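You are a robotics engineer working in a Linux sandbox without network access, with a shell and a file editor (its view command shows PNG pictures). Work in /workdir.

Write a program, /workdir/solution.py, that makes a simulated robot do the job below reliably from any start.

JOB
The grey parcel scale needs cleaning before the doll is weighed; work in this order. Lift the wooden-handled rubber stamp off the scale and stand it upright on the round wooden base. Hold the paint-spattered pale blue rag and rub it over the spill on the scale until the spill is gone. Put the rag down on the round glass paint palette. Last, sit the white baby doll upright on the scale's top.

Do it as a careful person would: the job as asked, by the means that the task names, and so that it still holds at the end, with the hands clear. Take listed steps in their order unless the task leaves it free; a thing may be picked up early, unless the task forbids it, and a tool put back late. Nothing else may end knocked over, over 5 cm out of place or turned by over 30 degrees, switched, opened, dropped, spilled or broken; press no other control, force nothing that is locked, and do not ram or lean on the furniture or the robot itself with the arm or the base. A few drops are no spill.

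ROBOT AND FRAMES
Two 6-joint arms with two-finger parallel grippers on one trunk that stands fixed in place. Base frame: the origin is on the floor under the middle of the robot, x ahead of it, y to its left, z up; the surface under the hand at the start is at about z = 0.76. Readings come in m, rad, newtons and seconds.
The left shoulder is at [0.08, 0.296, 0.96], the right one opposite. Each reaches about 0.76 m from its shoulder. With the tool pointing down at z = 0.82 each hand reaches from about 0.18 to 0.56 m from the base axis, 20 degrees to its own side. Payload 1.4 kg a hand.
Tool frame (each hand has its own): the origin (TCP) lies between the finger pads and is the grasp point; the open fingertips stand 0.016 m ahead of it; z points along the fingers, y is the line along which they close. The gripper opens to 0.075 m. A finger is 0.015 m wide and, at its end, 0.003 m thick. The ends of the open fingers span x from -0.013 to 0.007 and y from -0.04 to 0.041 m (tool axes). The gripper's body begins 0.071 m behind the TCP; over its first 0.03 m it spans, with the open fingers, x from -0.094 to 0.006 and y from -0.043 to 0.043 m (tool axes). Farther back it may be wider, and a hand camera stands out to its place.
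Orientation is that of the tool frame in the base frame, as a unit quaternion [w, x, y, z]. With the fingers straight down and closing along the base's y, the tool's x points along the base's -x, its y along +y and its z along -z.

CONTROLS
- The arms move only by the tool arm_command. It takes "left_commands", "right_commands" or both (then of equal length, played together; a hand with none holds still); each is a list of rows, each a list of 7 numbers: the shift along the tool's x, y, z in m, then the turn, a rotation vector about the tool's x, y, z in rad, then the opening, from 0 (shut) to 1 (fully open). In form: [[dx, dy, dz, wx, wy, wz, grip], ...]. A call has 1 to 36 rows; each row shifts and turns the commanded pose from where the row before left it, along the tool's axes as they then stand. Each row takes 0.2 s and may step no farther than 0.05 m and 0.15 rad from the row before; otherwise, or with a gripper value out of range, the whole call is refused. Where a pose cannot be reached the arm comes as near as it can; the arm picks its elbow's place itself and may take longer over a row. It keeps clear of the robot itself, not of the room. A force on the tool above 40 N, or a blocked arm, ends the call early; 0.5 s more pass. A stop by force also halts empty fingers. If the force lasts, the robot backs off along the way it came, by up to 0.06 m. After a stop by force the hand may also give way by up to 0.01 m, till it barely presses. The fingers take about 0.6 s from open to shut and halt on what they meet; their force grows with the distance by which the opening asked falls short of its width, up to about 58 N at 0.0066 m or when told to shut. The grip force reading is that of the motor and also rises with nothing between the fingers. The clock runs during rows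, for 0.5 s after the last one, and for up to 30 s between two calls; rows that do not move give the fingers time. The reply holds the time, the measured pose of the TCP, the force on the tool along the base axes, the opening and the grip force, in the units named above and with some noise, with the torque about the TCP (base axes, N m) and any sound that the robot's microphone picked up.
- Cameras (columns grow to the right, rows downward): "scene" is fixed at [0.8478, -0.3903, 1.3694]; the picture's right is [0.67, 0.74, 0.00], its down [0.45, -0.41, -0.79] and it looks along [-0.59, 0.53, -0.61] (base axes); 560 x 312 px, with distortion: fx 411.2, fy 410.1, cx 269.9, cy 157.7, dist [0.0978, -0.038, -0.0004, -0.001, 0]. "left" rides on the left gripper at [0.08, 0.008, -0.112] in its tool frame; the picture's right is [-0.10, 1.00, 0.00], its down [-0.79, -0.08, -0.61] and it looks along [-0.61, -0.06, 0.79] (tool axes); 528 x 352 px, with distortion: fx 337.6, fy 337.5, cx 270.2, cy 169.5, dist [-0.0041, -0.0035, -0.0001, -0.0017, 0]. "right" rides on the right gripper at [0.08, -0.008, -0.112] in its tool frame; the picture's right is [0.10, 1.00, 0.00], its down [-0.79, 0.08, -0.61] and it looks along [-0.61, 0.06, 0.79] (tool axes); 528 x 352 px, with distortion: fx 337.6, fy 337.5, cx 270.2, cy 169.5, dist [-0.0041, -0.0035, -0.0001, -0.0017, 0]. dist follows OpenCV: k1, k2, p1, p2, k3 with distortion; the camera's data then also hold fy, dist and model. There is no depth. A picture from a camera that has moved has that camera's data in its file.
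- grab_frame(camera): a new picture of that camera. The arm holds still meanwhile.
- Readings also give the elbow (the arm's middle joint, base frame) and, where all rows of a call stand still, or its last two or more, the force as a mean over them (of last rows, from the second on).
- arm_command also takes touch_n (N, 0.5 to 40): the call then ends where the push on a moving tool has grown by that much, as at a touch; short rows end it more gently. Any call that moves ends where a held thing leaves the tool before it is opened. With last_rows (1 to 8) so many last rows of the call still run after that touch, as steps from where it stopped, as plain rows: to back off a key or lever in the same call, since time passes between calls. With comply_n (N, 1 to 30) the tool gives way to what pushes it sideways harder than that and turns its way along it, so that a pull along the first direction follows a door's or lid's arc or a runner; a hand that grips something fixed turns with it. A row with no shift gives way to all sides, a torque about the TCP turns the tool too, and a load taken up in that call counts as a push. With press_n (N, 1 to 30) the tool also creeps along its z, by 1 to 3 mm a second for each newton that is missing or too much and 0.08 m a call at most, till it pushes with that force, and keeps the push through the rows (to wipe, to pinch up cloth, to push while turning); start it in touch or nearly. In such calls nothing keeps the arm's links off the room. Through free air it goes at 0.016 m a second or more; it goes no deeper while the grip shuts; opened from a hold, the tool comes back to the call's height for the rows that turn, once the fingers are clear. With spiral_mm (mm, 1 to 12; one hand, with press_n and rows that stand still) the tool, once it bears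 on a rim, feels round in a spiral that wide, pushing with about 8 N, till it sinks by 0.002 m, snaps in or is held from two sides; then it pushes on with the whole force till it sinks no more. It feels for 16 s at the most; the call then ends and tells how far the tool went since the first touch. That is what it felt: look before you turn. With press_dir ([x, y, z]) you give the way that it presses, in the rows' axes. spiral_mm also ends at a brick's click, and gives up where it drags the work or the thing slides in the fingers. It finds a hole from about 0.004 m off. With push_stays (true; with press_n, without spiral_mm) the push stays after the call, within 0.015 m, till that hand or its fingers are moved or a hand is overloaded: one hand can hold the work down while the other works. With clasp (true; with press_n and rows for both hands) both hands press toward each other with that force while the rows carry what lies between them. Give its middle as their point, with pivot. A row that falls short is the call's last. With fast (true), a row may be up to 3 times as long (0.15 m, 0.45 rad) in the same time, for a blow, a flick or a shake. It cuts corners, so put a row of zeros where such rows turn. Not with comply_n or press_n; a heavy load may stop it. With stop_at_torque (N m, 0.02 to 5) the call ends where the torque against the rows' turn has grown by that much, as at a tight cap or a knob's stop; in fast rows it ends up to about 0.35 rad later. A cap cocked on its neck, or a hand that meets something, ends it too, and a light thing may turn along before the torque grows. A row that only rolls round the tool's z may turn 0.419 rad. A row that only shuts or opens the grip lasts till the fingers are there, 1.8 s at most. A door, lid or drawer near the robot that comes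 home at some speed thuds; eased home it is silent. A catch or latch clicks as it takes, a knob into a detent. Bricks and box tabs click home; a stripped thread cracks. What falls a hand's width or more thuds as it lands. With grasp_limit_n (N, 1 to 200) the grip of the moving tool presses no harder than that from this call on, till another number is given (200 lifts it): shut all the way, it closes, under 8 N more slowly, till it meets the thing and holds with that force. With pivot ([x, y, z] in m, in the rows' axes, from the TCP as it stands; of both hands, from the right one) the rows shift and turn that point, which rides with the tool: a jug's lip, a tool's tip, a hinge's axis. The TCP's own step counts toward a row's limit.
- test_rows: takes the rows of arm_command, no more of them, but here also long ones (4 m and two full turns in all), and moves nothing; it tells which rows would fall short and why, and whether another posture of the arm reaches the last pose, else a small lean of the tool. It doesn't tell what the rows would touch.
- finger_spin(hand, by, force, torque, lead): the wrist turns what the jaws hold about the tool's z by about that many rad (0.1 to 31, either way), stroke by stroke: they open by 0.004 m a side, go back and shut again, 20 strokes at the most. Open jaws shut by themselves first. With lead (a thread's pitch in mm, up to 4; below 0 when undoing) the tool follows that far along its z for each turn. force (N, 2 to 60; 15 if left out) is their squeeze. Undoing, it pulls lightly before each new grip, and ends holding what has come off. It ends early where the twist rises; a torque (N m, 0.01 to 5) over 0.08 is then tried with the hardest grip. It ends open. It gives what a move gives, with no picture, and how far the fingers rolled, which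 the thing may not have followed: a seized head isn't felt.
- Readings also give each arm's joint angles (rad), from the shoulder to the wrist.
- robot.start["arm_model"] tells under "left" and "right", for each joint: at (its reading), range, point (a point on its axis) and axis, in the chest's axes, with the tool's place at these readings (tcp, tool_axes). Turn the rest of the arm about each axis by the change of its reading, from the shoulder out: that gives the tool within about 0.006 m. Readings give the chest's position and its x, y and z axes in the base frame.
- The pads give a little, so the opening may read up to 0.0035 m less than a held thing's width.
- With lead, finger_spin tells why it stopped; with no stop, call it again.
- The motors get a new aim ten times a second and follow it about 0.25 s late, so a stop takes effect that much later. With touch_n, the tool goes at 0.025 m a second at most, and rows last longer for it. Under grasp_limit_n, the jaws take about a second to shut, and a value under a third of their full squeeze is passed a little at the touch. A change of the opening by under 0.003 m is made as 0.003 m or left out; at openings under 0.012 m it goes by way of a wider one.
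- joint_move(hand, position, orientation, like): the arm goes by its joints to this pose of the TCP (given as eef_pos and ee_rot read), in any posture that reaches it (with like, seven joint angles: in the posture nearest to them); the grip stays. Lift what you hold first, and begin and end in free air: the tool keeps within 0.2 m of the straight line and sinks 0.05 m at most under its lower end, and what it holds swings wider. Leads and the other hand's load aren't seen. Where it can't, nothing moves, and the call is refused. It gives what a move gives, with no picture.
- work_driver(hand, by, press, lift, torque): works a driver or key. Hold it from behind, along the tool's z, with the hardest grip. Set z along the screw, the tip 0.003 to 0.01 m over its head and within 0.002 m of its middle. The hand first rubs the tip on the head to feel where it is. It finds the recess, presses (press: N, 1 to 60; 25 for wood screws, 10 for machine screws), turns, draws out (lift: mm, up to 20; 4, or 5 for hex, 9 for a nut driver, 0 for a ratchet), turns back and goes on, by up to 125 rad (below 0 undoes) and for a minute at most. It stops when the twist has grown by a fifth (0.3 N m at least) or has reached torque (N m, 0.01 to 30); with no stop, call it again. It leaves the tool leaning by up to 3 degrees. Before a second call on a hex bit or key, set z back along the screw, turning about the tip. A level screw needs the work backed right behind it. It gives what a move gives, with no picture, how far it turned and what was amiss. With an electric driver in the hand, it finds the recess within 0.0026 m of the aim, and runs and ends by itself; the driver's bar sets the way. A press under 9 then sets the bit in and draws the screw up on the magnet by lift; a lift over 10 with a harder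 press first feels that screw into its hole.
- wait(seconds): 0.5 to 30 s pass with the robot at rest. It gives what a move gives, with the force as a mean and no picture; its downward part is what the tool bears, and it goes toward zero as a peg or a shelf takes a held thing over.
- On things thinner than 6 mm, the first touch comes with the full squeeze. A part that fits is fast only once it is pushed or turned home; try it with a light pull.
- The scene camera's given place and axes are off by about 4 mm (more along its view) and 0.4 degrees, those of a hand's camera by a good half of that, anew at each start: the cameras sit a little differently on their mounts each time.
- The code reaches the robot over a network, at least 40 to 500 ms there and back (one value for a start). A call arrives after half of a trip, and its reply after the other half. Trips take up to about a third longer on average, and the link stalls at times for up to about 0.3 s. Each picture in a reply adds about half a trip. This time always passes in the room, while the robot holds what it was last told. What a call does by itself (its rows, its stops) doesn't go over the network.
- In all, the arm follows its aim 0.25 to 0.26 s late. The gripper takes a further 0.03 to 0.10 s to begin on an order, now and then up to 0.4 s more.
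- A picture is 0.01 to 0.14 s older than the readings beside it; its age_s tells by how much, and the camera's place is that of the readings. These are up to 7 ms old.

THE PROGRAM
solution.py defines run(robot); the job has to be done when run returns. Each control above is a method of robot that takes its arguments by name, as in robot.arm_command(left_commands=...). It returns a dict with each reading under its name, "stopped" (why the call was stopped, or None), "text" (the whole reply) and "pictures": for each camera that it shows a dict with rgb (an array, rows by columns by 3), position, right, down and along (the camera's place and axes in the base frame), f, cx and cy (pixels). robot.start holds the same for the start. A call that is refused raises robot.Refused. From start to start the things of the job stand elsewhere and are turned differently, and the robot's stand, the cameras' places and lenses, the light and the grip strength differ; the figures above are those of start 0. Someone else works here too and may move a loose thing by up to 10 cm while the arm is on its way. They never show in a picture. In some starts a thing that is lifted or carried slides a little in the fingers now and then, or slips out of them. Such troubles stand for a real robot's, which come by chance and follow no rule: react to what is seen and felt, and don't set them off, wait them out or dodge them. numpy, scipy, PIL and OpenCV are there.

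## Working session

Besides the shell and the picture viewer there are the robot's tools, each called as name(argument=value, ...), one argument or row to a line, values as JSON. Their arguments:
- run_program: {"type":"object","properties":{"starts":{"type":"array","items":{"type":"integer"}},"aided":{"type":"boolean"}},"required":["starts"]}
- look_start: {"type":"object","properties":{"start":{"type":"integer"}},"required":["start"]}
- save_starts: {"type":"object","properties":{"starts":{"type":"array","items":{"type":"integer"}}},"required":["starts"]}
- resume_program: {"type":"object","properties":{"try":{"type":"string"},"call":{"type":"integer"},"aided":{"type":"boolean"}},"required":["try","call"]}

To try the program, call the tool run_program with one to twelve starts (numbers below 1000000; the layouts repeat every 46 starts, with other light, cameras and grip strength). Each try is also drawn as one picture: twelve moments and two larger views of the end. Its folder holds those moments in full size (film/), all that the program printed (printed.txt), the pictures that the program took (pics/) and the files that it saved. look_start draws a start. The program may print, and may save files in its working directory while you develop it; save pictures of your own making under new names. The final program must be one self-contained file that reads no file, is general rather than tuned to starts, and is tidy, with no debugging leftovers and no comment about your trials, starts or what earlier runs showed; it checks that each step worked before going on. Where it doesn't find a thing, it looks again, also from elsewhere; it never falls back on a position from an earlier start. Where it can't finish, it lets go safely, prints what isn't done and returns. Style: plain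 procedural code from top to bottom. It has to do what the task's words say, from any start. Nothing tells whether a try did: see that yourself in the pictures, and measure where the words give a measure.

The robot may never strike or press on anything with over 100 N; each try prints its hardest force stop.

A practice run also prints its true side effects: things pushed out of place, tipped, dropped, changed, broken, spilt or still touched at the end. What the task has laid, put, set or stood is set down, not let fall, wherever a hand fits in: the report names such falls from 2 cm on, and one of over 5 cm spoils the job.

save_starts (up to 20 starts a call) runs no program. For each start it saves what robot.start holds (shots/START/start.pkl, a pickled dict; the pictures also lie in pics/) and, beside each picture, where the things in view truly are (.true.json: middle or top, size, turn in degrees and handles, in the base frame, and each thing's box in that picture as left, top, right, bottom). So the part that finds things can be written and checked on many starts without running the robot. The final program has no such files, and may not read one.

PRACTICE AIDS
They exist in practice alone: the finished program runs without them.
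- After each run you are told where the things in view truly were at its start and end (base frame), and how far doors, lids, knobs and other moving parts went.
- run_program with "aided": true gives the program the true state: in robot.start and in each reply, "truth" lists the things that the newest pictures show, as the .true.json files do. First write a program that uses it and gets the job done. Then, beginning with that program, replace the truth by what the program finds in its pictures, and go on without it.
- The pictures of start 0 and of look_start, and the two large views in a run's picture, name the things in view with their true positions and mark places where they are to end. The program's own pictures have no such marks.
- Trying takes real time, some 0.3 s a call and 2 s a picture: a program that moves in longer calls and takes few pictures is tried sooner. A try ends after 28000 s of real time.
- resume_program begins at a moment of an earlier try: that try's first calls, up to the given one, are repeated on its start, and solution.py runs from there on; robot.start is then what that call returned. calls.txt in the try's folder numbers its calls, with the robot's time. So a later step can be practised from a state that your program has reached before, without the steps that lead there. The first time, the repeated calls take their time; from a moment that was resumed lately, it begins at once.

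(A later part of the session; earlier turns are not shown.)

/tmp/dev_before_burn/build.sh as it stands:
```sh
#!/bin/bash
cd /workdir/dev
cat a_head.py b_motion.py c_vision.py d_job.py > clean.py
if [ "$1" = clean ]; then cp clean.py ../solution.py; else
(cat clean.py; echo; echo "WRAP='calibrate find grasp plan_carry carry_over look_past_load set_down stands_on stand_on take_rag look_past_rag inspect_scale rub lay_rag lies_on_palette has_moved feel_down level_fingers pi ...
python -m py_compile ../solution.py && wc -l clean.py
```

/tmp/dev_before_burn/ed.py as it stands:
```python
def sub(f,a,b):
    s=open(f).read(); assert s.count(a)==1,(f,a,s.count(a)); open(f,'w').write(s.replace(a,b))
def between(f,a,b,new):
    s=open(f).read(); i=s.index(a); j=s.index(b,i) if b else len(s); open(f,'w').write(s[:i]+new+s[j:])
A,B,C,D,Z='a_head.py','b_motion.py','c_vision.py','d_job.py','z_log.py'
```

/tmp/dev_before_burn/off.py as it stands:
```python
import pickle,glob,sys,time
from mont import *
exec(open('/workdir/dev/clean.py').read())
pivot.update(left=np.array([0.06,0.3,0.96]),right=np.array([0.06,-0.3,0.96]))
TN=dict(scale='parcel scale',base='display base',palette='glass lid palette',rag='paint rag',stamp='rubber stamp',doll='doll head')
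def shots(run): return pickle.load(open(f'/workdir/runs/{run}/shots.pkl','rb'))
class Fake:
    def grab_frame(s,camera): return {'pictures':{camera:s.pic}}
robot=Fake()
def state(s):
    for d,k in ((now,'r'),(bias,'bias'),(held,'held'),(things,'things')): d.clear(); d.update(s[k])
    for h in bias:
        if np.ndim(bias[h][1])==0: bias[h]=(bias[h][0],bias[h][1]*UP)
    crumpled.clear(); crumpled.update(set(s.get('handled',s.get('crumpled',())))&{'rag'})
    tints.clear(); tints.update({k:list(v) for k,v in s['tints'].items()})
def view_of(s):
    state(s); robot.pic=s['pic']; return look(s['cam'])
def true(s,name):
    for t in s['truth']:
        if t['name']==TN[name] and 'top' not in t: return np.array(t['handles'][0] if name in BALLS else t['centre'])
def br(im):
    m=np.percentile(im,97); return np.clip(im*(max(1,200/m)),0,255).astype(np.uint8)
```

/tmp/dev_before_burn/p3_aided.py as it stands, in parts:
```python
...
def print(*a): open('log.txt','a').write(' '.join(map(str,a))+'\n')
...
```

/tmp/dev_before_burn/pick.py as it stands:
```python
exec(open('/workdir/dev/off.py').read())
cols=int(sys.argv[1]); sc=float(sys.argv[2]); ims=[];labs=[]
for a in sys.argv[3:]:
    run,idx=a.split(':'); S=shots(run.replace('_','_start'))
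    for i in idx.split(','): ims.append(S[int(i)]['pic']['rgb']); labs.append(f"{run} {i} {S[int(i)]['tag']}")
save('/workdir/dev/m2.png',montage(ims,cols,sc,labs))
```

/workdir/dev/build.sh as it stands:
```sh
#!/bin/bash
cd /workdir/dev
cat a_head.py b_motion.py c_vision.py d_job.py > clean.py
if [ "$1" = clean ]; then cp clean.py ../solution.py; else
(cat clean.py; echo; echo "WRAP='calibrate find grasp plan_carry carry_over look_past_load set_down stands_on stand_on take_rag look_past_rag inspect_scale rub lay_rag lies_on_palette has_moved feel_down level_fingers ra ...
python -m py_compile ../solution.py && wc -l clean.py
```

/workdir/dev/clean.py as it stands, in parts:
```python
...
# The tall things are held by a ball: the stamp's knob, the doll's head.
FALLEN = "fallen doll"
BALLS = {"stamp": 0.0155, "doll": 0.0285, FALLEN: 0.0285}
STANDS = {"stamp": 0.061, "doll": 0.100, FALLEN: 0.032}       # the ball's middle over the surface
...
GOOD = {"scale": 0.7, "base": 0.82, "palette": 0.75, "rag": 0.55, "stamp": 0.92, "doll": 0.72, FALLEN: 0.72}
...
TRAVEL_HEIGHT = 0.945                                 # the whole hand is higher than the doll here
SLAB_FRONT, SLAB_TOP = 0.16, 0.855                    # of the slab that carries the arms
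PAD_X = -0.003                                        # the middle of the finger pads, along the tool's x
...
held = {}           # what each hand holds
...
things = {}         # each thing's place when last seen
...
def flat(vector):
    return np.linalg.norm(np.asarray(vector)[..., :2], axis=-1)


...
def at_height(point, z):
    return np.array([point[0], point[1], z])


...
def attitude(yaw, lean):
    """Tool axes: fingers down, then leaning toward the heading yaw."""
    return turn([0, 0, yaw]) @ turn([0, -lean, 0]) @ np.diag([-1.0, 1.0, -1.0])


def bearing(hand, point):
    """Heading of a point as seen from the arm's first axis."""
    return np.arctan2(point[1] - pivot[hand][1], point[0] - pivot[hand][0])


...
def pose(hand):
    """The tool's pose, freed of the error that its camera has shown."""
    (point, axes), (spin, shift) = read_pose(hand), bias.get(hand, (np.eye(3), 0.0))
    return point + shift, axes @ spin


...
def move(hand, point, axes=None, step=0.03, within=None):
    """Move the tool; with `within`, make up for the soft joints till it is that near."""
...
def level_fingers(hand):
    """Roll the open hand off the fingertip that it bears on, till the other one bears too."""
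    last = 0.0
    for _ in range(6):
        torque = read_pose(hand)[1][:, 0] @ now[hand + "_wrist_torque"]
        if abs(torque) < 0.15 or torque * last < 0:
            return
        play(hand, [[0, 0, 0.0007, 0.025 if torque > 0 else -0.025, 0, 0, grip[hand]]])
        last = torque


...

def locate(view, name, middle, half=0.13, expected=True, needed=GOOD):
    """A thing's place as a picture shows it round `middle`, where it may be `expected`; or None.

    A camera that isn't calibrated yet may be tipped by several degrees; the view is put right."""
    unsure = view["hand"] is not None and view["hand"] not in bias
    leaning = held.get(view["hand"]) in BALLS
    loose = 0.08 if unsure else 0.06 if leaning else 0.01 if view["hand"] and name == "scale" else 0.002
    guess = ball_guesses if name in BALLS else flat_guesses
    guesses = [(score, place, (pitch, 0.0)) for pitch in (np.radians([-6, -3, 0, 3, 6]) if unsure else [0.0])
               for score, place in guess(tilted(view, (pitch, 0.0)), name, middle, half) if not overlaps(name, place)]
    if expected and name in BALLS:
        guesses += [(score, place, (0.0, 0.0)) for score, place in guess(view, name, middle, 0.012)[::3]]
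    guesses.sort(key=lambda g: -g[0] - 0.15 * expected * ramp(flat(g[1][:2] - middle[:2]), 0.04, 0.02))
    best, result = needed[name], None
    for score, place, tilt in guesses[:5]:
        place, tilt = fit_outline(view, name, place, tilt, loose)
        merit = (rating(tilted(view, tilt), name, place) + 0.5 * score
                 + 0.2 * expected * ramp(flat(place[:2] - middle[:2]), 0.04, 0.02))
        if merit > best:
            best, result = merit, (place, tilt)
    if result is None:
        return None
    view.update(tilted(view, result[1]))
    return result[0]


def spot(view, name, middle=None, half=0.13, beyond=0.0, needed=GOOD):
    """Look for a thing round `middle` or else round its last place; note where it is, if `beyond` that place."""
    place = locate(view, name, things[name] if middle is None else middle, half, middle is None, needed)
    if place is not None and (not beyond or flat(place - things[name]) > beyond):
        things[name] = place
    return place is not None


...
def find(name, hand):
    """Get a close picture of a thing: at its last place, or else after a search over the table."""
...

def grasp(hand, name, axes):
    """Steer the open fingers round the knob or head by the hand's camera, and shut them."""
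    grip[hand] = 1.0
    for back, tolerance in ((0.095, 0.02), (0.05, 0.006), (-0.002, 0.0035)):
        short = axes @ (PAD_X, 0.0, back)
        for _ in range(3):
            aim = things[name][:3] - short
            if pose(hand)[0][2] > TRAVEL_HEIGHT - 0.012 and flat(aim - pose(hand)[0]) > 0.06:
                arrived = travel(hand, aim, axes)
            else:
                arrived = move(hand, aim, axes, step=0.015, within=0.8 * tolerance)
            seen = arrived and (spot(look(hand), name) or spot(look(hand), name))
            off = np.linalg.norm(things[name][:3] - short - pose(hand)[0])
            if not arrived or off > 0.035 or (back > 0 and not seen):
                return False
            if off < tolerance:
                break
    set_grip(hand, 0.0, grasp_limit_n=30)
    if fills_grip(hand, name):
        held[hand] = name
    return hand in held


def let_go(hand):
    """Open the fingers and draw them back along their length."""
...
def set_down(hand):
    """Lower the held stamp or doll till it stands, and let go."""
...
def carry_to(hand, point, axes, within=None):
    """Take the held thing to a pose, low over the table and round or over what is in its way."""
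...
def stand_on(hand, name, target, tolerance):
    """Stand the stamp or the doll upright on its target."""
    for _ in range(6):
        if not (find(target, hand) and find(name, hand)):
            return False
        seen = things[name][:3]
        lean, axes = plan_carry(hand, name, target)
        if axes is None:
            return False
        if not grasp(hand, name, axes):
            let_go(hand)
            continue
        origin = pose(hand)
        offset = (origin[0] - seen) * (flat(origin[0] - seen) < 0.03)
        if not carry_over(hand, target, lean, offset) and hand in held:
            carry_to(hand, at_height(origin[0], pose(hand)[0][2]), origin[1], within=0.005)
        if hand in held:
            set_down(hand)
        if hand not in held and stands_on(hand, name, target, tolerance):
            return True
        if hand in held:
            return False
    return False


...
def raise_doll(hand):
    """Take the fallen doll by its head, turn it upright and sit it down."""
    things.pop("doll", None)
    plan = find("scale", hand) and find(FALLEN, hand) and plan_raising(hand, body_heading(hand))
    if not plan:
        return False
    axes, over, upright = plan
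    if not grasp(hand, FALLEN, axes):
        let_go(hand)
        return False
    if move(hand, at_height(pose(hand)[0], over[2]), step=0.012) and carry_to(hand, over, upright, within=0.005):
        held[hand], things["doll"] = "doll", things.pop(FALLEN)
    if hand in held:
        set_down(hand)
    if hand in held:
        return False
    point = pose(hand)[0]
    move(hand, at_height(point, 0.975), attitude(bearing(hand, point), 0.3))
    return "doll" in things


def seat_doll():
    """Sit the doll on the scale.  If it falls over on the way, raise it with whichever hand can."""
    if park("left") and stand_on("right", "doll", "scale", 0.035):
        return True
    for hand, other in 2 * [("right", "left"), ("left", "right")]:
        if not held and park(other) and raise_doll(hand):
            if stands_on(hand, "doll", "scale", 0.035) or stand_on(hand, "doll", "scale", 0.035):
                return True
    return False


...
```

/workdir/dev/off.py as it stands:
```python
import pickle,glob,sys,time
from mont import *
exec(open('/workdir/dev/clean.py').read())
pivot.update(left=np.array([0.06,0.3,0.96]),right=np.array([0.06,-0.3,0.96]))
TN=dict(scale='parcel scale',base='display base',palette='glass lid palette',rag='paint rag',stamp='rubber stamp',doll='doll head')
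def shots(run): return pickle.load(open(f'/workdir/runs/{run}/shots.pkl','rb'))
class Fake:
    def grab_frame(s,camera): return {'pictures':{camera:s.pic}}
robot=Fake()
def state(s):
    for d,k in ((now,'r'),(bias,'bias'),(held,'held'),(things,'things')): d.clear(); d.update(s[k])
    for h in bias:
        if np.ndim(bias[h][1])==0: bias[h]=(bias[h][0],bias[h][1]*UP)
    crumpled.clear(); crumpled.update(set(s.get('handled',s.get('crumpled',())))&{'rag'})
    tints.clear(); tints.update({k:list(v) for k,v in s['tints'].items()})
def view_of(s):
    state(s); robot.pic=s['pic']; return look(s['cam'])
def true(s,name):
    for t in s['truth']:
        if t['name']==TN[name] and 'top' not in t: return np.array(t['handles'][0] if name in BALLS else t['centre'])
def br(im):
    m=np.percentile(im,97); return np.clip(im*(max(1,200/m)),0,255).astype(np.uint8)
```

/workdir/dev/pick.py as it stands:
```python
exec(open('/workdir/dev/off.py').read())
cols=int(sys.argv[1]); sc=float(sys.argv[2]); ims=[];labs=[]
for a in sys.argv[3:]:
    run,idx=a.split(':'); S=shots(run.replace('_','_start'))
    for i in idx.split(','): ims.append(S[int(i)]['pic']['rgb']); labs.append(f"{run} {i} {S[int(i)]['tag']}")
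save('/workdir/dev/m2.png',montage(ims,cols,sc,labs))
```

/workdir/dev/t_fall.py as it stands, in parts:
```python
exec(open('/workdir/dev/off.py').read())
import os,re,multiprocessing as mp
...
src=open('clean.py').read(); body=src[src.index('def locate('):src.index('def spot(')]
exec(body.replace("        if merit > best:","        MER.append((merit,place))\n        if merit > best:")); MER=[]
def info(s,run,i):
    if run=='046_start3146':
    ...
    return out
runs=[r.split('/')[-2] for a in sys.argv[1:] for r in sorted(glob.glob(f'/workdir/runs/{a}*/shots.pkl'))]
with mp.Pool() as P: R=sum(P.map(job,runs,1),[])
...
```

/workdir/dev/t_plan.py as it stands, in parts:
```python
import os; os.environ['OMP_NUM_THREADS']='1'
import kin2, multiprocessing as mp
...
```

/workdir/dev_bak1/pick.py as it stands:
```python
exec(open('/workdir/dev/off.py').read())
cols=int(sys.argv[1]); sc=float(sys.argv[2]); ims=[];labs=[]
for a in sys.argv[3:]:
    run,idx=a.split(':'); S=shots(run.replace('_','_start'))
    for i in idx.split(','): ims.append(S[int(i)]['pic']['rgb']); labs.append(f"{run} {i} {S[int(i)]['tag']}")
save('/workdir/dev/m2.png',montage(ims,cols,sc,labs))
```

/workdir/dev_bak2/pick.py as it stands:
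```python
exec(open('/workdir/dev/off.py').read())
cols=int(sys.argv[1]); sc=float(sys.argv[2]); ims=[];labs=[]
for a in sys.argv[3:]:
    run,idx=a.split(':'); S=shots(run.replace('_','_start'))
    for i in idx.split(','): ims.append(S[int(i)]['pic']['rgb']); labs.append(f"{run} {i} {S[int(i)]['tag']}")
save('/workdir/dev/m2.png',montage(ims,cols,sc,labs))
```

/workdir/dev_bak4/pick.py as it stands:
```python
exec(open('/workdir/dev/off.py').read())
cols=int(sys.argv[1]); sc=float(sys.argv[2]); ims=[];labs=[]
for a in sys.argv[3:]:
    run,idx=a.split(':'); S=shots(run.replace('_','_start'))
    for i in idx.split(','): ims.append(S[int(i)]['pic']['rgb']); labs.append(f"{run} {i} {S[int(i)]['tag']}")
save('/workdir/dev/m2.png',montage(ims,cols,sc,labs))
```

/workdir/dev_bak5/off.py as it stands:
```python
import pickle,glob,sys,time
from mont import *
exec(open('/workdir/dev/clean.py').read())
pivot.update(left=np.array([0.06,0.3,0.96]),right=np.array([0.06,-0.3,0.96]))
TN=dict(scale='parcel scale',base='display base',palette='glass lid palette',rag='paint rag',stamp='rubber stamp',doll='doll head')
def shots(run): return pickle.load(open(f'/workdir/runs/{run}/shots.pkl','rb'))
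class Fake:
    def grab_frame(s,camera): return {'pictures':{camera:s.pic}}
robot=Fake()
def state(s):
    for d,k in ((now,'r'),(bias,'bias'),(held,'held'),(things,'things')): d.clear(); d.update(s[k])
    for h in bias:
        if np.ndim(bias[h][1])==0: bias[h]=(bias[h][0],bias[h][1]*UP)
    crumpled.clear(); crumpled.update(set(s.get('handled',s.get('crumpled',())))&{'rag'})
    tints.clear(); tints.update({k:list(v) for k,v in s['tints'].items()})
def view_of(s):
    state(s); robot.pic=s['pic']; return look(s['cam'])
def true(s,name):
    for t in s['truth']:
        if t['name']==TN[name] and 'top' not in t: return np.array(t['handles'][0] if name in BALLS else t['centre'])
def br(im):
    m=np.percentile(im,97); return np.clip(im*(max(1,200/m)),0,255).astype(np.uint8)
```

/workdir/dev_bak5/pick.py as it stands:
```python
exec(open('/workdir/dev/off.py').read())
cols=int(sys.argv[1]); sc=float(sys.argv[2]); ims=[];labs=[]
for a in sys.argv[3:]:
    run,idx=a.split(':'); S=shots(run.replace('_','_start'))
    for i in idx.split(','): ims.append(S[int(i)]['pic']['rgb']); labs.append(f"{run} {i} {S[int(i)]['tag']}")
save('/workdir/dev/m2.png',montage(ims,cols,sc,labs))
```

```bash
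cd /workdir; awk '$1>=220 && $1<=292' runs/050_start3005/log.txt | grep -v 'find\|scale' | sed 's/rubber stamp:[^b]*//' | cut -c1-140 | head -36; cd dev; python pick.py 4 0.6 050_3005:55,56,57,58,62,66,71,72
```

```text
 220.8 < raise_doll True tcp [0.311, -0.014, 0.973] op 0.075 0.0 Fz -0.2
 222.1  MISS doll #53 right  r [0] other 0.44 shift None err None 0.5s
 222.1 < stands_on False tcp [0.252, 0.027, 0.977] op 0.075 0.1 Fz -3.9
 225.7   spot doll #55 right [0.255, 0.035, 0.863, 0.0] r [0.8] other 0.01 shift [-20  -9  -6] err [5 3 3] 0.6s
 225.7  < plan_carry (0.593,<(3, 3)>) tcp [0.233, -0.023, 0.973] op 0.075 0.1 Fz 2.0
 225.7  > grasp right doll <(3, 3)>
 228.3   spot doll #56 right [0.253, 0.033, 0.851, -0.0] r [0.78] other 0.52 shift [ -2  -2 -11] err [ 3  1 -9] 0.8s
 230.8   MISS doll #57 right  r [0] other 0.38 shift None err None 0.9s
 230.8   MISS doll #58 right  r [0] other 0.41 shift None err None 0.9s
 230.8  < grasp False tcp [0.237, 0.007, 0.896] op 0.075 0.1 Fz 1.7 baby doll:[0.249, 0.034, 0.795] tilt 0
 238.4   spot doll #60 right [0.256, 0.036, 0.863, -0.0] r [0.78] other None shift [ 3  3 11] err [6 4 3] 0.7s
 238.4  < plan_carry (0.593,<(3, 3)>) tcp [0.217, -0.03, 0.973] op 0.075 0.1 Fz 1.7
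 238.4  > grasp right doll <(3, 3)>
 241.1   spot doll #61 right [0.256, 0.032, 0.852, 0.0] r [0.79] other 0.42 shift [  0  -5 -11] err [ 6  0 -8] 0.7s
 243.5   MISS doll #62 right  r [0] other 0.37 shift None err None 0.9s
 243.5   MISS doll #63 right  r [0] other 0.35 shift None err None 0.9s
 243.5  < grasp False tcp [0.24, 0.006, 0.895] op 0.075 0.0 Fz 1.8 baby doll:[0.249, 0.034, 0.795] tilt 0
 251.2   spot doll #65 right [0.252, 0.03, 0.868, -0.0] r [0.79] other None shift [-4 -1 17] err [ 2 -2  8] 0.7s
 251.2  < plan_carry (0.593,<(3, 3)>) tcp [0.218, -0.033, 0.973] op 0.075 0.0 Fz -1.5
 251.2  > grasp right doll <(3, 3)>
 254.1   spot doll #66 right [0.253, 0.032, 0.851, -0.0] r [0.8] other 0.47 shift [  1   2 -17] err [ 3  0 -9] 0.7s
 256.6   MISS doll #67 right  r [0] other 0.42 shift None err None 0.9s
 256.6   MISS doll #68 right  r [0] other 0.39 shift None err None 0.9s
 256.6  < grasp False tcp [0.236, 0.007, 0.895] op 0.075 0.1 Fz 2.7 baby doll:[0.249, 0.034, 0.795] tilt 0
 264.3   spot doll #70 right [0.255, 0.034, 0.863, 0.0] r [0.8] other None shift [ 2  1 12] err [5 2 3] 0.6s
 264.3  < plan_carry (0.593,<(3, 3)>) tcp [0.217, -0.033, 0.973] op 0.075 0.1 Fz 2.2
 264.3  > grasp right doll <(3, 3)>
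 267.1   spot doll #71 right [0.255, 0.032, 0.852, 0.0] r [0.81] other 0.46 shift [  0  -2 -11] err [ 5  0 -8] 0.7s
 269.4   MISS doll #72 right  r [0] other 0.36 shift None err None 0.9s
 269.4   MISS doll #73 right  r [0] other 0.37 shift None err None 0.9s
 269.4  < grasp False tcp [0.239, 0.006, 0.895] op 0.075 0.1 Fz 2.2 baby doll:[0.249, 0.034, 0.795] tilt 0
 277.0   spot doll #75 right [0.256, 0.035, 0.862, -0.0] r [0.78] other None shift [ 1  3 10] err [6 3 2] 0.7s
 277.0  < plan_carry (0.593,<(3, 3)>) tcp [0.218, -0.032, 0.973] op 0.075 0.1 Fz -1.1
 277.0  > grasp right doll <(3, 3)>
 279.7   spot doll #76 right [0.254, 0.032, 0.852, 0.0] r [0.8] other 0.28 shift [ -2  -3 -10] err [ 4  0 -8] 0.8s
 282.1   spot doll #77 right [0.252, 0.029, 0.853, 0.0] r [0.45] other 0.36 shift [-2 -3  1] err [ 2 -3 -7] 0.9s
```

View /workdir/dev/m2.png

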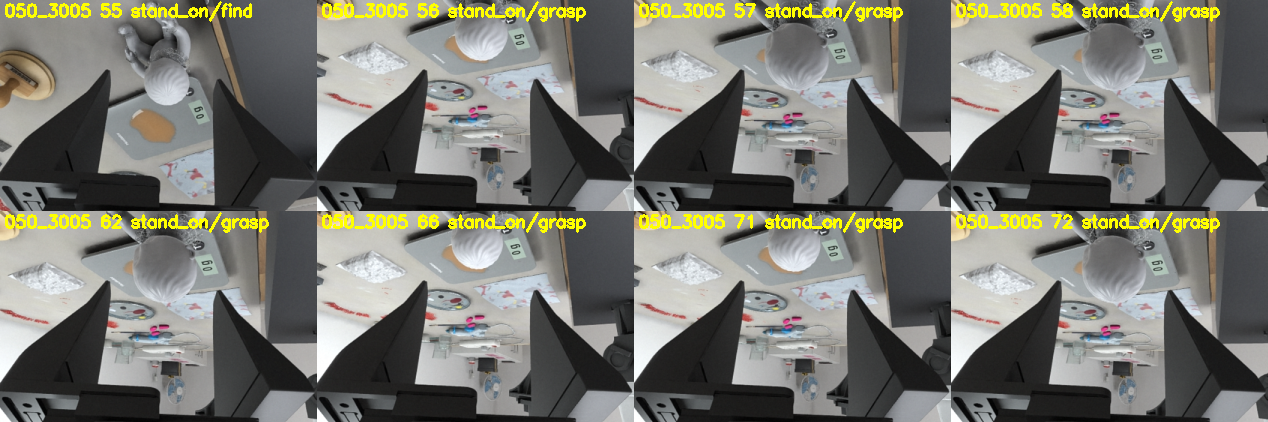

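```bash
cd /workdir/dev; cat > t_close.py <<'E'
import os; os.environ['OMP_NUM_THREADS']='1'
exec(open('/workdir/dev/off.py').read())
import multiprocessing as mp
cv2.setNumThreads(1)
src=open('clean.py').read(); body=src[src.index('def locate('):src.index('def spot(')]
exec(body.replace("        if merit > best:","        MER.append((merit,place))\n        if merit > best:")); MER=[]
def job(run):
    out=[]
    for i,s in enumerate(shots(run)):
        if not s['tag'].endswith('grasp') or s['cam'] not in s['bias']: continue
        v=view_of(s); tcp=pose(s['cam'])[0]
        name=min([n for n in BALLS if n in things],key=lambda n:np.linalg.norm(things[n][:3]-tcp))
        T=true(s,'doll' if name==FALLEN else name)
        if T is None: continue
        last=things[name].copy(); MER.clear(); locate(dict(v),name,last)
        m,p=max(MER,key=lambda x:x[0],default=(0,last))
        # the same picture, asked about a place where the thing is not
        fm=[]
        for d in ((0.0,0.06),(0.05,-0.04)):
            w=last+(*d,0,0); MER.clear(); locate(dict(v),name,w); fm.append(max([mm for mm,q in MER if flat(q-w)<0.02],default=0))
        out.append((run,i,name,np.linalg.norm(T-tcp),m,np.linalg.norm(p[:3]-last[:3]),np.linalg.norm(p[:3]-T),np.linalg.norm(last[:3]-T),max(fm)))
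    return out
runs=[r.split('/')[-2] for a in sys.argv[1:] for r in sorted(glob.glob(f'/workdir/runs/{a}*/shots.pkl'))]
with mp.Pool() as P: R=sum(P.map(job,runs,1),[])
for name in BALLS:
    A=np.array([r[3:] for r in R if r[2]==name and r[3]>0.03 and r[7]<0.035])
    if not len(A): continue
    print(name,len(A),'merit pct',np.percentile(A[:,1],[0,2,10,50]).round(2),'false',np.percentile(A[:,5],[50,90,98,100]).round(2))
    for r in R:
        if r[2]==name and r[3]>0.03 and r[7]<0.035 and r[4]<GOOD[name]+0.05: print('  ',r[0],r[1],np.round(r[3:],3))
E
time python t_close.py 029 033 045 050
```

```text
stamp 69 merit pct [1.09 1.31 1.42 1.54] false [0.   0.2  0.3  0.34]
doll 94 merit pct [0.56 0.6  0.86 1.14] false [0.35 0.51 0.72 0.8 ]
   050_start3005 57 [0.046 0.623 0.026 0.026 0.009 0.444]
   050_start3005 58 [0.046 0.694 0.017 0.014 0.009 0.404]
   050_start3005 62 [0.045 0.57  0.026 0.027 0.01  0.351]
   050_start3005 63 [0.045 0.562 0.027 0.028 0.01  0.386]
   050_start3005 67 [0.045 0.678 0.004 0.007 0.009 0.398]
   050_start3005 68 [0.045 0.645 0.005 0.007 0.009 0.377]
   050_start3005 72 [0.045 0.601 0.018 0.015 0.01  0.379]
   050_start3005 73 [0.045 0.622 0.026 0.027 0.01  0.373]
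   050_start3005 77 [0.046 0.736 0.004 0.008 0.009 0.394]
fallen doll 17 merit pct [0.77 0.77 0.83 1.04] false [0.3  0.53 0.61 0.63]
   050_start3004 47 [0.052 0.766 0.001 0.012 0.011 0.   ]
real	7m2.908s
user	12m5.994s
sys	0m49.608s
```

```bash
cd /workdir; grep -h 'DROP stamp' runs/*/log.txt | awk '{for(i=1;i<=NF;i++) if($i=="tilt") printf "%s ", $(i+1)}'; echo; grep -h 'DROP doll' runs/*/log.txt | awk '{for(i=1;i<=NF;i++) if($i=="tilt") printf "%s ", $(i+1)}'; echo; grep -l 'held thing left' runs/*/log.txt | while read f; do echo $f $(grep -h 'held thing left' $f | awk '{print $1,$4}' | tr '\n' ' '); done; ls runs | wc -l
```

```text
89 0 0 89 89 78 0 0 0 0 0 0 0 0 
84 0 0 0 0 98 0 0 102 84 0 86 
runs/013_start470/log.txt 268.6 doll
runs/019_start2307/log.txt 226.0 doll
runs/021_start2303/log.txt 263.7 doll
runs/024_start2350/log.txt 153.6 doll 197.3 doll
runs/024_start2353/log.txt 207.5 doll
runs/024_start2360/log.txt 132.1 doll
runs/027_start2445/log.txt 145.4 rag
runs/027_start2447/log.txt 186.0 rag
runs/046_start3146/log.txt 241.4 doll
186
```

```bash
cd /workdir/dev; python - <<'E'
exec(open('ed.py').read())
between(D,'    if move(hand, at_height(pose(hand)[0], over[2]), step=0.012) and','def seat_doll','''    if move(hand, at_height(pose(hand)[0], over[2]), step=0.012):
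        carry_to(hand, over, upright, within=0.005)
    if hand not in held:
        return False
    held[hand], things["doll"] = "doll", things.pop(FALLEN)
    set_down(hand)
    point = pose(hand)[0]
    return hand not in held and move(hand, at_height(point, LOOK_HEIGHT), attitude(bearing(hand, point), 0.3))


''')
sub(D,'''def grasp(hand, name, axes):
    """Steer the open fingers round the knob or head by the hand's camera, and shut them."""
''','''def grasp(hand, name, axes, blind=0.0):
    """Steer the open fingers round the knob or head by the hand's camera, and shut them.

    Nearer than `blind`, where the hand's shadow may hide it, the camera needn't see it."""
''')
sub(D,"(back > 0 and not seen)","(back > blind and not seen)")
sub(D,'''    for _ in range(6):
        if not (find(target, hand) and find(name, hand)):''','''    for tries in range(6):
        if not (find(target, hand) and find(name, hand)):''')
sub(D,'''        if not grasp(hand, name, axes):
            let_go(hand)
            continue''','''        if not grasp(hand, name, axes, blind=0.06 if tries > 1 else 0.0):
            let_go(hand)
            continue''')
s=open(D).read(); print(s.count('0.975')); open(D,'w').write(s.replace('0.975','LOOK_HEIGHT'))
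sub(A,"SLAB_FRONT, SLAB_TOP","LOOK_HEIGHT = 0.975\nSLAB_FRONT, SLAB_TOP")
sub(A,'''FALLEN = "fallen doll"
''','''FALLEN = "fallen doll"                                        # the doll while it lies, after a slip
''')
E
./build.sh f_top.py; awk 'length>120' clean.py
```

```text
2
1196 clean.py
```

run_program(
  starts=[3005,3006,3007,3009],
  aided=true,
)

```text
start 3005: the program ran to its end; ended at 299 s after 295 calls; force stops 0; side effects: none; picture: runs/051_start3005/film.png
truly, at the start (base frame, m): rubber stamp middle [0.398, 0.17, 0.817], turned -90.0 degrees; display base top [0.499, -0.031, 0.771], turned -10.0 degrees; paint rag middle [0.303, 0.408, 0.761], its own corners [[0.193, 0.501, 0.761], [0.208, 0.304, 0.761], [0.406, 0.318, 0.761], [0.391, 0.515, 0.761]], 100% lying open; glass lid palette middle [0.537, 0.373, 0.768], turned 84.0 degrees; baby doll middle [0.309, -0.028, 0.795], turned -147.0 degrees; parcel scale pan top [0.348, 0.17, 0.778], turned -90.0 degrees; doll head middle [0.31, -0.03, 0.86], turned to -0.0 degrees (shut 0.0, open 90.0); doll right arm middle [0.29, -0.062, 0.805], turned to -0.0 degrees (shut 0.0, open 60.0); doll left arm middle [0.348, -0.024, 0.805], turned to -0.0 degrees (shut 0.0, open 60.0); parcel scale tare button middle [0.244, 0.115, 0.779], slid to -0.0 (shut 0.0, open 0.002); doll right leg middle [0.305, -0.068, 0.771], turned to -0.0 degrees (shut 0.0, open 80.0); doll left leg middle [0.347, -0.04, 0.771], turned to -0.0 degrees (shut 0.0, open 80.0); parcel scale middle [0.33, 0.17, 0.769], turned -90.0 degrees; display base middle [0.499, -0.031, 0.766], turned -10.0 degrees; moss bag middle [0.579, 0.14, 0.77]; silicone finger cap middle [0.498, 0.557, 0.767],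 turned 161.0 degrees
truly, at the end (base frame, m): rubber stamp middle [0.502, -0.036, 0.811], turned -77.0 degrees; display base top [0.499, -0.031, 0.771], turned -10.0 degrees; paint rag middle [0.303, 0.408, 0.761], its own corners [[0.193, 0.501, 0.761], [0.208, 0.304, 0.761], [0.406, 0.318, 0.761], [0.391, 0.515, 0.761]], 100% lying open; glass lid palette middle [0.537, 0.373, 0.768], turned 84.0 degrees; baby doll middle [0.351, 0.179, 0.813], turned 168.0 degrees; parcel scale pan top [0.348, 0.17, 0.778], turned -90.0 degrees; doll head middle [0.35, 0.177, 0.878], turned to 0.4 degrees (shut 0.0, open 90.0); parcel scale middle [0.33, 0.17, 0.769], turned -90.0 degrees; doll left arm middle [0.381, 0.154, 0.823], turned to -0.0 degrees (shut 0.0, open 60.0); silicone finger cap middle [0.498, 0.557, 0.767], turned 161.0 degrees; doll left leg middle [0.369, 0.143, 0.789], turned to 0.0 degrees (shut 0.0, open 80.0); silicone finger cap middle [0.55, 0.573, 0.767], turned -137.0 degrees
truly, parts that move: doll head turns from 0 (shut) to 90 (open) degrees: -0 at the start, -0 to 0.5 on the way, 0.4 at the end; doll right arm turns from 0 (shut) to 60 (open) degrees: -0 at the start, -0 to -0 on the way, -0 at the end; doll left arm turns from 0 (shut) to 60 (open) degrees: -0 at the start, -0 to -0 on the way, -0 at the end; parcel scale tare button slides from 0 (shut) to 2 (open) mm: -0 at the start, -0 to -0 on the way, -0 at the end; doll right leg turns from 0 (shut) to 80 (open) degrees: -0 at the start, -0 to -0 on the way, 0 at the end; doll left leg turns from 0 (shut) to 80 (open) degrees: -0 at the start, -0 to -0 on the way, 0 at the end

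start 3006: the program ran to its end; ended at 360 s after 299 calls; force stops 0; side effects: none; picture: runs/051_start3006/film.png
truly, at the start (base frame, m): rubber stamp middle [0.348, 0.17, 0.817], turned -90.0 degrees; display base top [0.449, -0.116, 0.771], turned 121.0 degrees; paint rag middle [0.253, 0.408, 0.761], its own corners [[0.143, 0.501, 0.761], [0.158, 0.304, 0.761], [0.356, 0.318, 0.761], [0.341, 0.515, 0.761]], 100% lying open; glass lid palette middle [0.487, 0.415, 0.768], turned 167.0 degrees; baby doll middle [0.29, -0.023, 0.795], turned 32.0 degrees; parcel scale pan top [0.298, 0.17, 0.778], turned -90.0 degrees; doll head middle [0.289, -0.021, 0.86], turned to -0.0 degrees (shut 0.0, open 90.0); doll right arm middle [0.31, 0.011, 0.805], turned to -0.0 degrees (shut 0.0, open 60.0); doll left arm middle [0.251, -0.025, 0.805], turned to -0.0 degrees (shut 0.0, open 60.0); doll right leg middle [0.295, 0.017, 0.771], turned to -0.0 degrees (shut 0.0, open 80.0); doll left leg middle [0.252, -0.01, 0.771], turned to -0.0 degrees (shut 0.0, open 80.0); parcel scale tare button middle [0.194, 0.115, 0.779], slid to -0.0 (shut 0.0, open 0.002); parcel scale middle [0.28, 0.17, 0.769], turned -90.0 degrees; display base middle [0.449, -0.116, 0.766], turned 121.0 degrees; moss bag middle [0.529, 0.14, 0.77]; silicone finger cap middle [0.448, 0.557, 0.767], turned 161.0 degrees
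truly, at the end (base frame, m): rubber stamp middle [0.448, -0.119, 0.811], turned -103.0 degrees; display base top [0.449, -0.116, 0.771], turned 121.0 degrees; paint rag middle [0.253, 0.408, 0.761], its own corners [[0.143, 0.501, 0.761], [0.158, 0.304, 0.761], [0.356, 0.318, 0.761], [0.341, 0.515, 0.761]], 100% lying open; glass lid palette middle [0.487, 0.415, 0.768], turned 167.0 degrees; baby doll middle [0.304, 0.164, 0.813], turned -108.0 degrees; doll head middle [0.306, 0.164, 0.878], turned to -0.2 degrees (shut 0.0, open 90.0); doll right arm middle [0.311, 0.126, 0.823], turned to -0.0 degrees (shut 0.0, open 60.0); doll right leg middle [0.326, 0.13, 0.789], turned to -0.0 degrees (shut 0.0, open 80.0); doll left arm middle [0.332, 0.192, 0.823], turned to -0.0 degrees (shut 0.0, open 60.0); doll left leg middle [0.342, 0.179, 0.789], turned to 0.0 degrees (shut 0.0, open 80.0); parcel scale middle [0.28, 0.17, 0.769], turned -90.0 degrees; display base middle [0.449, -0.116, 0.766], turned 121.0 degrees; moss bag middle [0.529, 0.14, 0.77]; silicone finger cap middle [0.448, 0.557, 0.767], turned 161.0 degrees; yarn comb middle [0.67, 0.01, 0.762], turned -82.0 degrees; glue trimming middle [0.602, 0.238, 0.761], its own corners [[0.588, 0.25, 0.761], [0.603, 0.232, 0.761], [0.614, 0.23, 0.761], [0.616, 0.237, 0.761]], 100% lying open
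truly, parts that move: doll head turns from 0 (shut) to 90 (open) degrees: -0 at the start, -0.2 to -0 on the way, -0.2 at the end; doll right arm turns from 0 (shut) to 60 (open) degrees: -0 at the start, -0 to -0 on the way, -0 at the end; doll left arm turns from 0 (shut) to 60 (open) degrees: -0 at the start, -0 to -0 on the way, -0 at the end; doll right leg turns from 0 (shut) to 80 (open) degrees: -0 at the start, -0 to 0.4 on the way, -0 at the end; doll left leg turns from 0 (shut) to 80 (open) degrees: -0 at the start, -0 to -0 on the way, 0 at the end; parcel scale tare button slides from 0 (shut) to 2 (open) mm: -0 at the start, -0 to -0 on the way, -0 at the end; glue gun trigger turns from 0 (shut) to 17 (open) degrees: -0 at the start, -0 to -0 on the way, -0 at the end

start 3007: the program ran to its end; ended at 376 s after 336 calls; force stops 0; side effects: none; picture: runs/051_start3007/film.png
truly, at the start (base frame, m): rubber stamp middle [0.339, 0.131, 0.817], turned 94.0 degrees; display base top [0.524, -0.14, 0.771], turned 81.0 degrees; paint rag middle [0.253, 0.358, 0.761], its own corners [[0.143, 0.451, 0.761], [0.158, 0.254, 0.761], [0.356, 0.268, 0.761], [0.341, 0.465, 0.761]], 100% lying open; glass lid palette middle [0.495, 0.369, 0.768], turned -13.0 degrees; baby doll middle [0.357, -0.217, 0.795], turned -52.0 degrees; parcel scale pan top [0.298, 0.12, 0.778], turned -90.0 degrees; parcel scale middle [0.28, 0.12, 0.769], turned -90.0 degrees; doll head middle [0.359, -0.216, 0.86], turned to 0.0 degrees (shut 0.0, open 90.0); doll left arm middle [0.35, -0.178, 0.805], turned to -0.0 degrees (shut 0.0, open 60.0); parcel scale tare button middle [0.194, 0.065, 0.779], slid to -0.0 (shut 0.0, open 0.002); doll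 left leg middle [0.366, -0.178, 0.771], turned to -0.0 degrees (shut 0.0, open 80.0); doll right arm middle [0.393, -0.233, 0.805], turned to -0.0 degrees (shut 0.0, open 60.0); doll right leg middle [0.397, -0.218, 0.771], turned to -0.0 degrees (shut 0.0, open 80.0); moss bag middle [0.529, 0.09, 0.77]; silicone finger cap middle [0.448, 0.507, 0.767], turned 161.0 degrees; glue trimming middle [0.602, 0.188, 0.761], its own corners [[0.588, 0.2, 0.761], [0.603, 0.182, 0.761], [0.614, 0.18, 0.761], [0.616, 0.187, 0.761]], 100% lying open
truly, at the end (base frame, m): rubber stamp middle [0.513, -0.144, 0.811], turned 23.0 degrees; display base top [0.524, -0.14, 0.771], turned 81.0 degrees; paint rag middle [0.253, 0.358, 0.761], its own corners [[0.143, 0.451, 0.761], [0.158, 0.254, 0.761], [0.356, 0.268, 0.761], [0.341, 0.465, 0.761]], 100% lying open; glass lid palette middle [0.495, 0.369, 0.768], turned -13.0 degrees; baby doll middle [0.305, 0.116, 0.813], turned -102.0 degrees; parcel scale pan top [0.298, 0.12, 0.778], turned -90.0 degrees; silicone finger cap middle [0.448, 0.507, 0.767], turned 161.0 degrees; doll left arm middle [0.33, 0.146, 0.823], turned to -0.0 degrees (shut 0.0, open 60.0); silicone finger cap middle [0.5, 0.523, 0.767], turned -137.0 degrees; doll head middle [0.307, 0.116, 0.878], turned to -0.0 degrees (shut 0.0, open 90.0); doll left leg middle [0.341, 0.135, 0.789], turned to 0.0 degrees (shut 0.0, open 80.0); parcel scale middle [0.28, 0.12, 0.769], turned -90.0 degrees; silicone finger cap middle [0.53, 0.601, 0.767], turned -161.0 degrees; doll right arm middle [0.316, 0.079, 0.823], turned to -0.0 degrees (shut 0.0, open 60.0); doll right leg middle [0.33, 0.085, 0.789], turned to 0.0 degrees (shut 0.0, open 80.0); parcel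 scale tare button middle [0.194, 0.065, 0.779], slid to -0.0 (shut 0.0, open 0.002)
truly, parts that move: doll head turns from 0 (shut) to 90 (open) degrees: 0 at the start, 0 to 0 on the way, -0 at the end; doll left arm turns from 0 (shut) to 60 (open) degrees: -0 at the start, -0 to -0 on the way, -0 at the end; parcel scale tare button slides from 0 (shut) to 2 (open) mm: -0 at the start, -0 to -0 on the way, -0 at the end; doll left leg turns from 0 (shut) to 80 (open) degrees: -0 at the start, -0 to -0 on the way, 0 at the end; doll right arm turns from 0 (shut) to 60 (open) degrees: -0 at the start, -0 to -0 on the way, -0 at the end; doll right leg turns from 0 (shut) to 80 (open) degrees: -0 at the start, -0 to -0 on the way, 0 at the end

start 3009: the program crashed; ended at 115 s after 113 calls; force stops 0; side effects: none; picture: runs/051_start3009/film.png
truly, at the start (base frame, m): rubber stamp middle [0.386, 0.059, 0.817], turned -10.0 degrees; display base top [0.488, -0.14, 0.771], turned 160.0 degrees; paint rag middle [0.303, 0.308, 0.761], its own corners [[0.193, 0.401, 0.761], [0.208, 0.204, 0.761], [0.406, 0.218, 0.761], [0.391, 0.415, 0.761]], 100% lying open; glass lid palette middle [0.52, 0.332, 0.768], turned 4.0 degrees; baby doll middle [0.253, -0.14, 0.795], turned 144.0 degrees; parcel scale pan top [0.348, 0.07, 0.778], turned -90.0 degrees; doll head middle [0.252, -0.142, 0.86], turned to 0.0 degrees (shut 0.0, open 90.0); doll right arm middle [0.214, -0.135, 0.805], turned to -0.0 degrees (shut 0.0, open 60.0); doll left arm middle [0.27, -0.175, 0.805], turned to -0.0 degrees (shut 0.0, open 60.0); parcel scale tare button middle [0.244, 0.015, 0.779], slid to -0.0 (shut 0.0, open 0.002); doll left leg middle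 [0.255, -0.18, 0.771], turned to -0.0 degrees (shut 0.0, open 80.0); parcel scale middle [0.33, 0.07, 0.769], turned -90.0 degrees; display base middle [0.488, -0.14, 0.766], turned 160.0 degrees; silicone finger cap middle [0.498, 0.457, 0.767], turned 161.0 degrees; moss bag middle [0.579, 0.04, 0.77]; glue trimming middle [0.652, 0.138, 0.761], its own corners [[0.638, 0.15, 0.761], [0.653, 0.132, 0.761], [0.664, 0.13, 0.761], [0.666, 0.137, 0.761]], 100% lying open
truly, at the end (base frame, m): rubber stamp middle [0.486, -0.144, 0.811], turned -37.0 degrees; display base top [0.488, -0.14, 0.771], turned 160.0 degrees; paint rag middle [0.303, 0.308, 0.761], its own corners [[0.193, 0.401, 0.761], [0.208, 0.204, 0.761], [0.406, 0.218, 0.761], [0.391, 0.415, 0.761]], 100% lying open; glass lid palette middle [0.52, 0.332, 0.768], turned 4.0 degrees; baby doll middle [0.291, -0.114, 0.795], turned 140.0 degrees; parcel scale pan top [0.348, 0.07, 0.778], turned -90.0 degrees; doll head middle [0.29, -0.116, 0.86], turned to 0.0 degrees (shut 0.0, open 90.0); doll right arm middle [0.253, -0.106, 0.805], turned to -0.0 degrees (shut 0.0, open 60.0); doll left arm middle [0.306, -0.15, 0.805], turned to -0.0 degrees (shut 0.0, open 60.0); doll left leg middle [0.291, -0.154, 0.771], turned to 0.0 degrees (shut 0.0, open 80.0); parcel scale tare button middle [0.244, 0.015, 0.779], slid to -0.0 (shut 0.0, open 0.002); parcel scale middle [0.33, 0.07, 0.769], turned -90.0 degrees; display base middle [0.488, -0.14, 0.766], turned 160.0 degrees; moss bag middle [0.579, 0.04, 0.77]; silicone finger cap middle [0.498, 0.457, 0.767], turned 161.0 degrees; silicone finger cap middle [0.55, 0.473, 0.767], turned -137.0 degrees
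truly, parts that move: doll head turns from 0 (shut) to 90 (open) degrees: 0 at the start, 0 to 0 on the way, 0 at the end; doll right arm turns from 0 (shut) to 60 (open) degrees: -0 at the start, -0 to -0 on the way, -0 at the end; doll left arm turns from 0 (shut) to 60 (open) degrees: -0 at the start, -0 to -0 on the way, -0 at the end; parcel scale tare button slides from 0 (shut) to 2 (open) mm: -0 at the start, -0 to -0 on the way, -0 at the end; doll left leg turns from 0 (shut) to 80 (open) degrees: -0 at the start, -0 to -0 on the way, 0 at the end; doll right leg turns from 0 (shut) to 80 (open) degrees: -0 at the start, -0 to -0 on the way, 0 at the end
Traceback (most recent call last):
  File "solution.py", line 1275, in run
    try: _run(Spy(r))
         ~~~~^^^^^^^^
  File "solution.py", line 1303, in job
    prepare(); stand_on('right','stamp','base',0.025); topple('right',rng); log('SEATED',seat_doll()); clear_hand('right'); clear_hand('left')
                                                       ~~~~~~^^^^^^^^^^^^^
  File "solution.py", line 1292, in topple
    move(hand,mid,ax); held.pop(hand); set_grip(hand,1.0); now.update(robot.wait(seconds=1.5)); p=pose(hand)[0]; let_go(hand)
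                       ~~~~~~~~^^^^^^
KeyError: 'right'
```

```bash
cd /workdir; for d in runs/051_*; do echo == $d; sed -n '/DROP/,$p' $d/log.txt | grep 'DROP\|< body_h\|< plan_rais\|< grasp\|< raise\|SEATED\|FINAL\|STOP\|Trace\|Error' | sed 's/rubber stamp:[^b]*//; s/ op .*Fz [-0-9.]*//; s/shift.*err/err/' | cut -c1-125 | head -18; done
```

```text
== runs/051_start3005
 117.6 DROP 0 [0.34, 0.116, 0.914] ball [0.258, 0.044, 0.793] tilt 86 toward 0.13
 147.5  < grasp False tcp [0.625, -0.246, 0.906] baby doll:[0.321, 0.052, 0.787] tilt 86
 175.1  < body_heading 0.087 tcp [0.226, -0.103, 0.972]
 175.1  < plan_raising (<(3, 3)>,[0.302, 0.049, 0.91],<(3, 3)>) tcp [0.226, -0.103, 0.972]
 189.9  < grasp True tcp [0.254, 0.052, 0.792] baby doll:[0.322, 0.052, 0.787] tilt 86
 216.0 < raise_doll True tcp [0.331, -0.011, 0.976]
 227.2  < grasp False tcp [0.268, 0.018, 0.889] baby doll:[0.283, 0.041, 0.795] tilt 0
 240.6  < grasp False tcp [0.269, 0.016, 0.888] baby doll:[0.283, 0.041, 0.795] tilt 0
 266.2  < grasp True tcp [0.28, 0.044, 0.85] baby doll:[0.283, 0.042, 0.796] tilt 1
 293.3 SEATED True
 298.8 FINAL [0.351, 0.179, 0.813] 0 [0.351 0.167 0.778]
== runs/051_start3006
 138.0 DROP 0 [0.303, 0.099, 0.915] ball [0.253, 0.111, 0.878] tilt 2 toward -2.03
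 161.3 < grasp True tcp [0.262, 0.117, 0.873] baby doll:[0.253, 0.108, 0.814] tilt 4
 174.1 DROP 1 [0.289, 0.153, 0.917] ball [0.241, 0.166, 0.878] tilt 0 toward -0.79
 199.5 < grasp True tcp [0.247, 0.168, 0.877] baby doll:[0.243, 0.164, 0.814] tilt 1
 213.3 DROP 2 [0.288, 0.173, 0.917] ball [0.308, 0.148, 0.878] tilt 0 toward -1.11
 236.2 < grasp True tcp [0.316, 0.153, 0.873] baby doll:[0.312, 0.145, 0.814] tilt 1
 249.0 DROP 3 [0.312, 0.168, 0.916] ball [0.345, 0.054, 0.813] tilt 84 toward 1.44
 312.4  < body_heading 1.484 tcp [0.272, -0.103, 0.975]
 312.4  < plan_raising (<(3, 3)>,[0.308, 0.17, 0.928],<(3, 3)>) tcp [0.272, -0.103, 0.975]
 327.2  < grasp True tcp [0.348, 0.068, 0.806] baby doll:[0.353, 0.118, 0.804] tilt 84
 354.7 < raise_doll True tcp [0.337, 0.119, 0.928]
 356.7 SEATED True
 359.6 FINAL [0.304, 0.164, 0.813] 0 [0.304 0.176 0.778]
== runs/051_start3007
 115.7 DROP 0 [0.359, -0.176, 0.912] ball [0.344, -0.115, 0.86] tilt 0 toward -2.36
 140.8 < grasp True tcp [0.346, -0.127, 0.852] baby doll:[0.343, -0.117, 0.796] tilt 1
 153.6 DROP 1 [0.329, -0.024, 0.913] ball [0.262, -0.087, 0.795] tilt 84 toward 1.09
 167.0  < grasp False tcp [0.229, -0.145, 0.945] baby doll:[0.292, -0.03, 0.786] tilt 84
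 179.2  < grasp False tcp [0.22, -0.155, 0.908] baby doll:[0.292, -0.03, 0.786] tilt 84
 208.7  < grasp False tcp [0.229, -0.1, 0.849] baby doll:[0.292, -0.03, 0.786] tilt 84
 236.9  < grasp False tcp [0.228, -0.099, 0.848] baby doll:[0.292, -0.03, 0.786] tilt 84
 273.6  < grasp False tcp [0.23, -0.1, 0.848] baby doll:[0.292, -0.03, 0.786] tilt 84
 308.3  < grasp False tcp [0.232, -0.092, 0.848] baby doll:[0.292, -0.03, 0.786] tilt 84
 325.7  < body_heading 1.134 tcp [0.193, -0.223, 0.975]
 325.7  < plan_raising (<(3, 3)>,[0.302, 0.112, 0.928],<(3, 3)>) tcp [0.193, -0.223, 0.975]
 339.1  < grasp True tcp [0.267, -0.093, 0.792] baby doll:[0.292, -0.03, 0.786] tilt 84
 369.7 < raise_doll True tcp [0.33, 0.059, 0.98]
 371.1 SEATED True
 376.2 FINAL [0.305, 0.116, 0.813] 0 [0.303 0.112 0.778]
== runs/051_start3009
  89.9 DROP 0 [0.278, -0.088, 0.909] ball [0.293, -0.138, 0.86] tilt 0 toward 0.79
 107.1 < grasp True tcp [0.29, -0.134, 0.853] baby doll:[0.295, -0.136, 0.795] tilt 0
 115.3 STOP right doll None ['stopped in row 7 (right hand): the held thing left the tool; the commanded pose is now the meas
 115.3 Traceback (most recent call last):
    prepare(); stand_on('right','stamp','base',0.025); topple('right',rng); log('SEATED',seat_doll()); clear_hand('right'); c
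KeyError: 'right'
```

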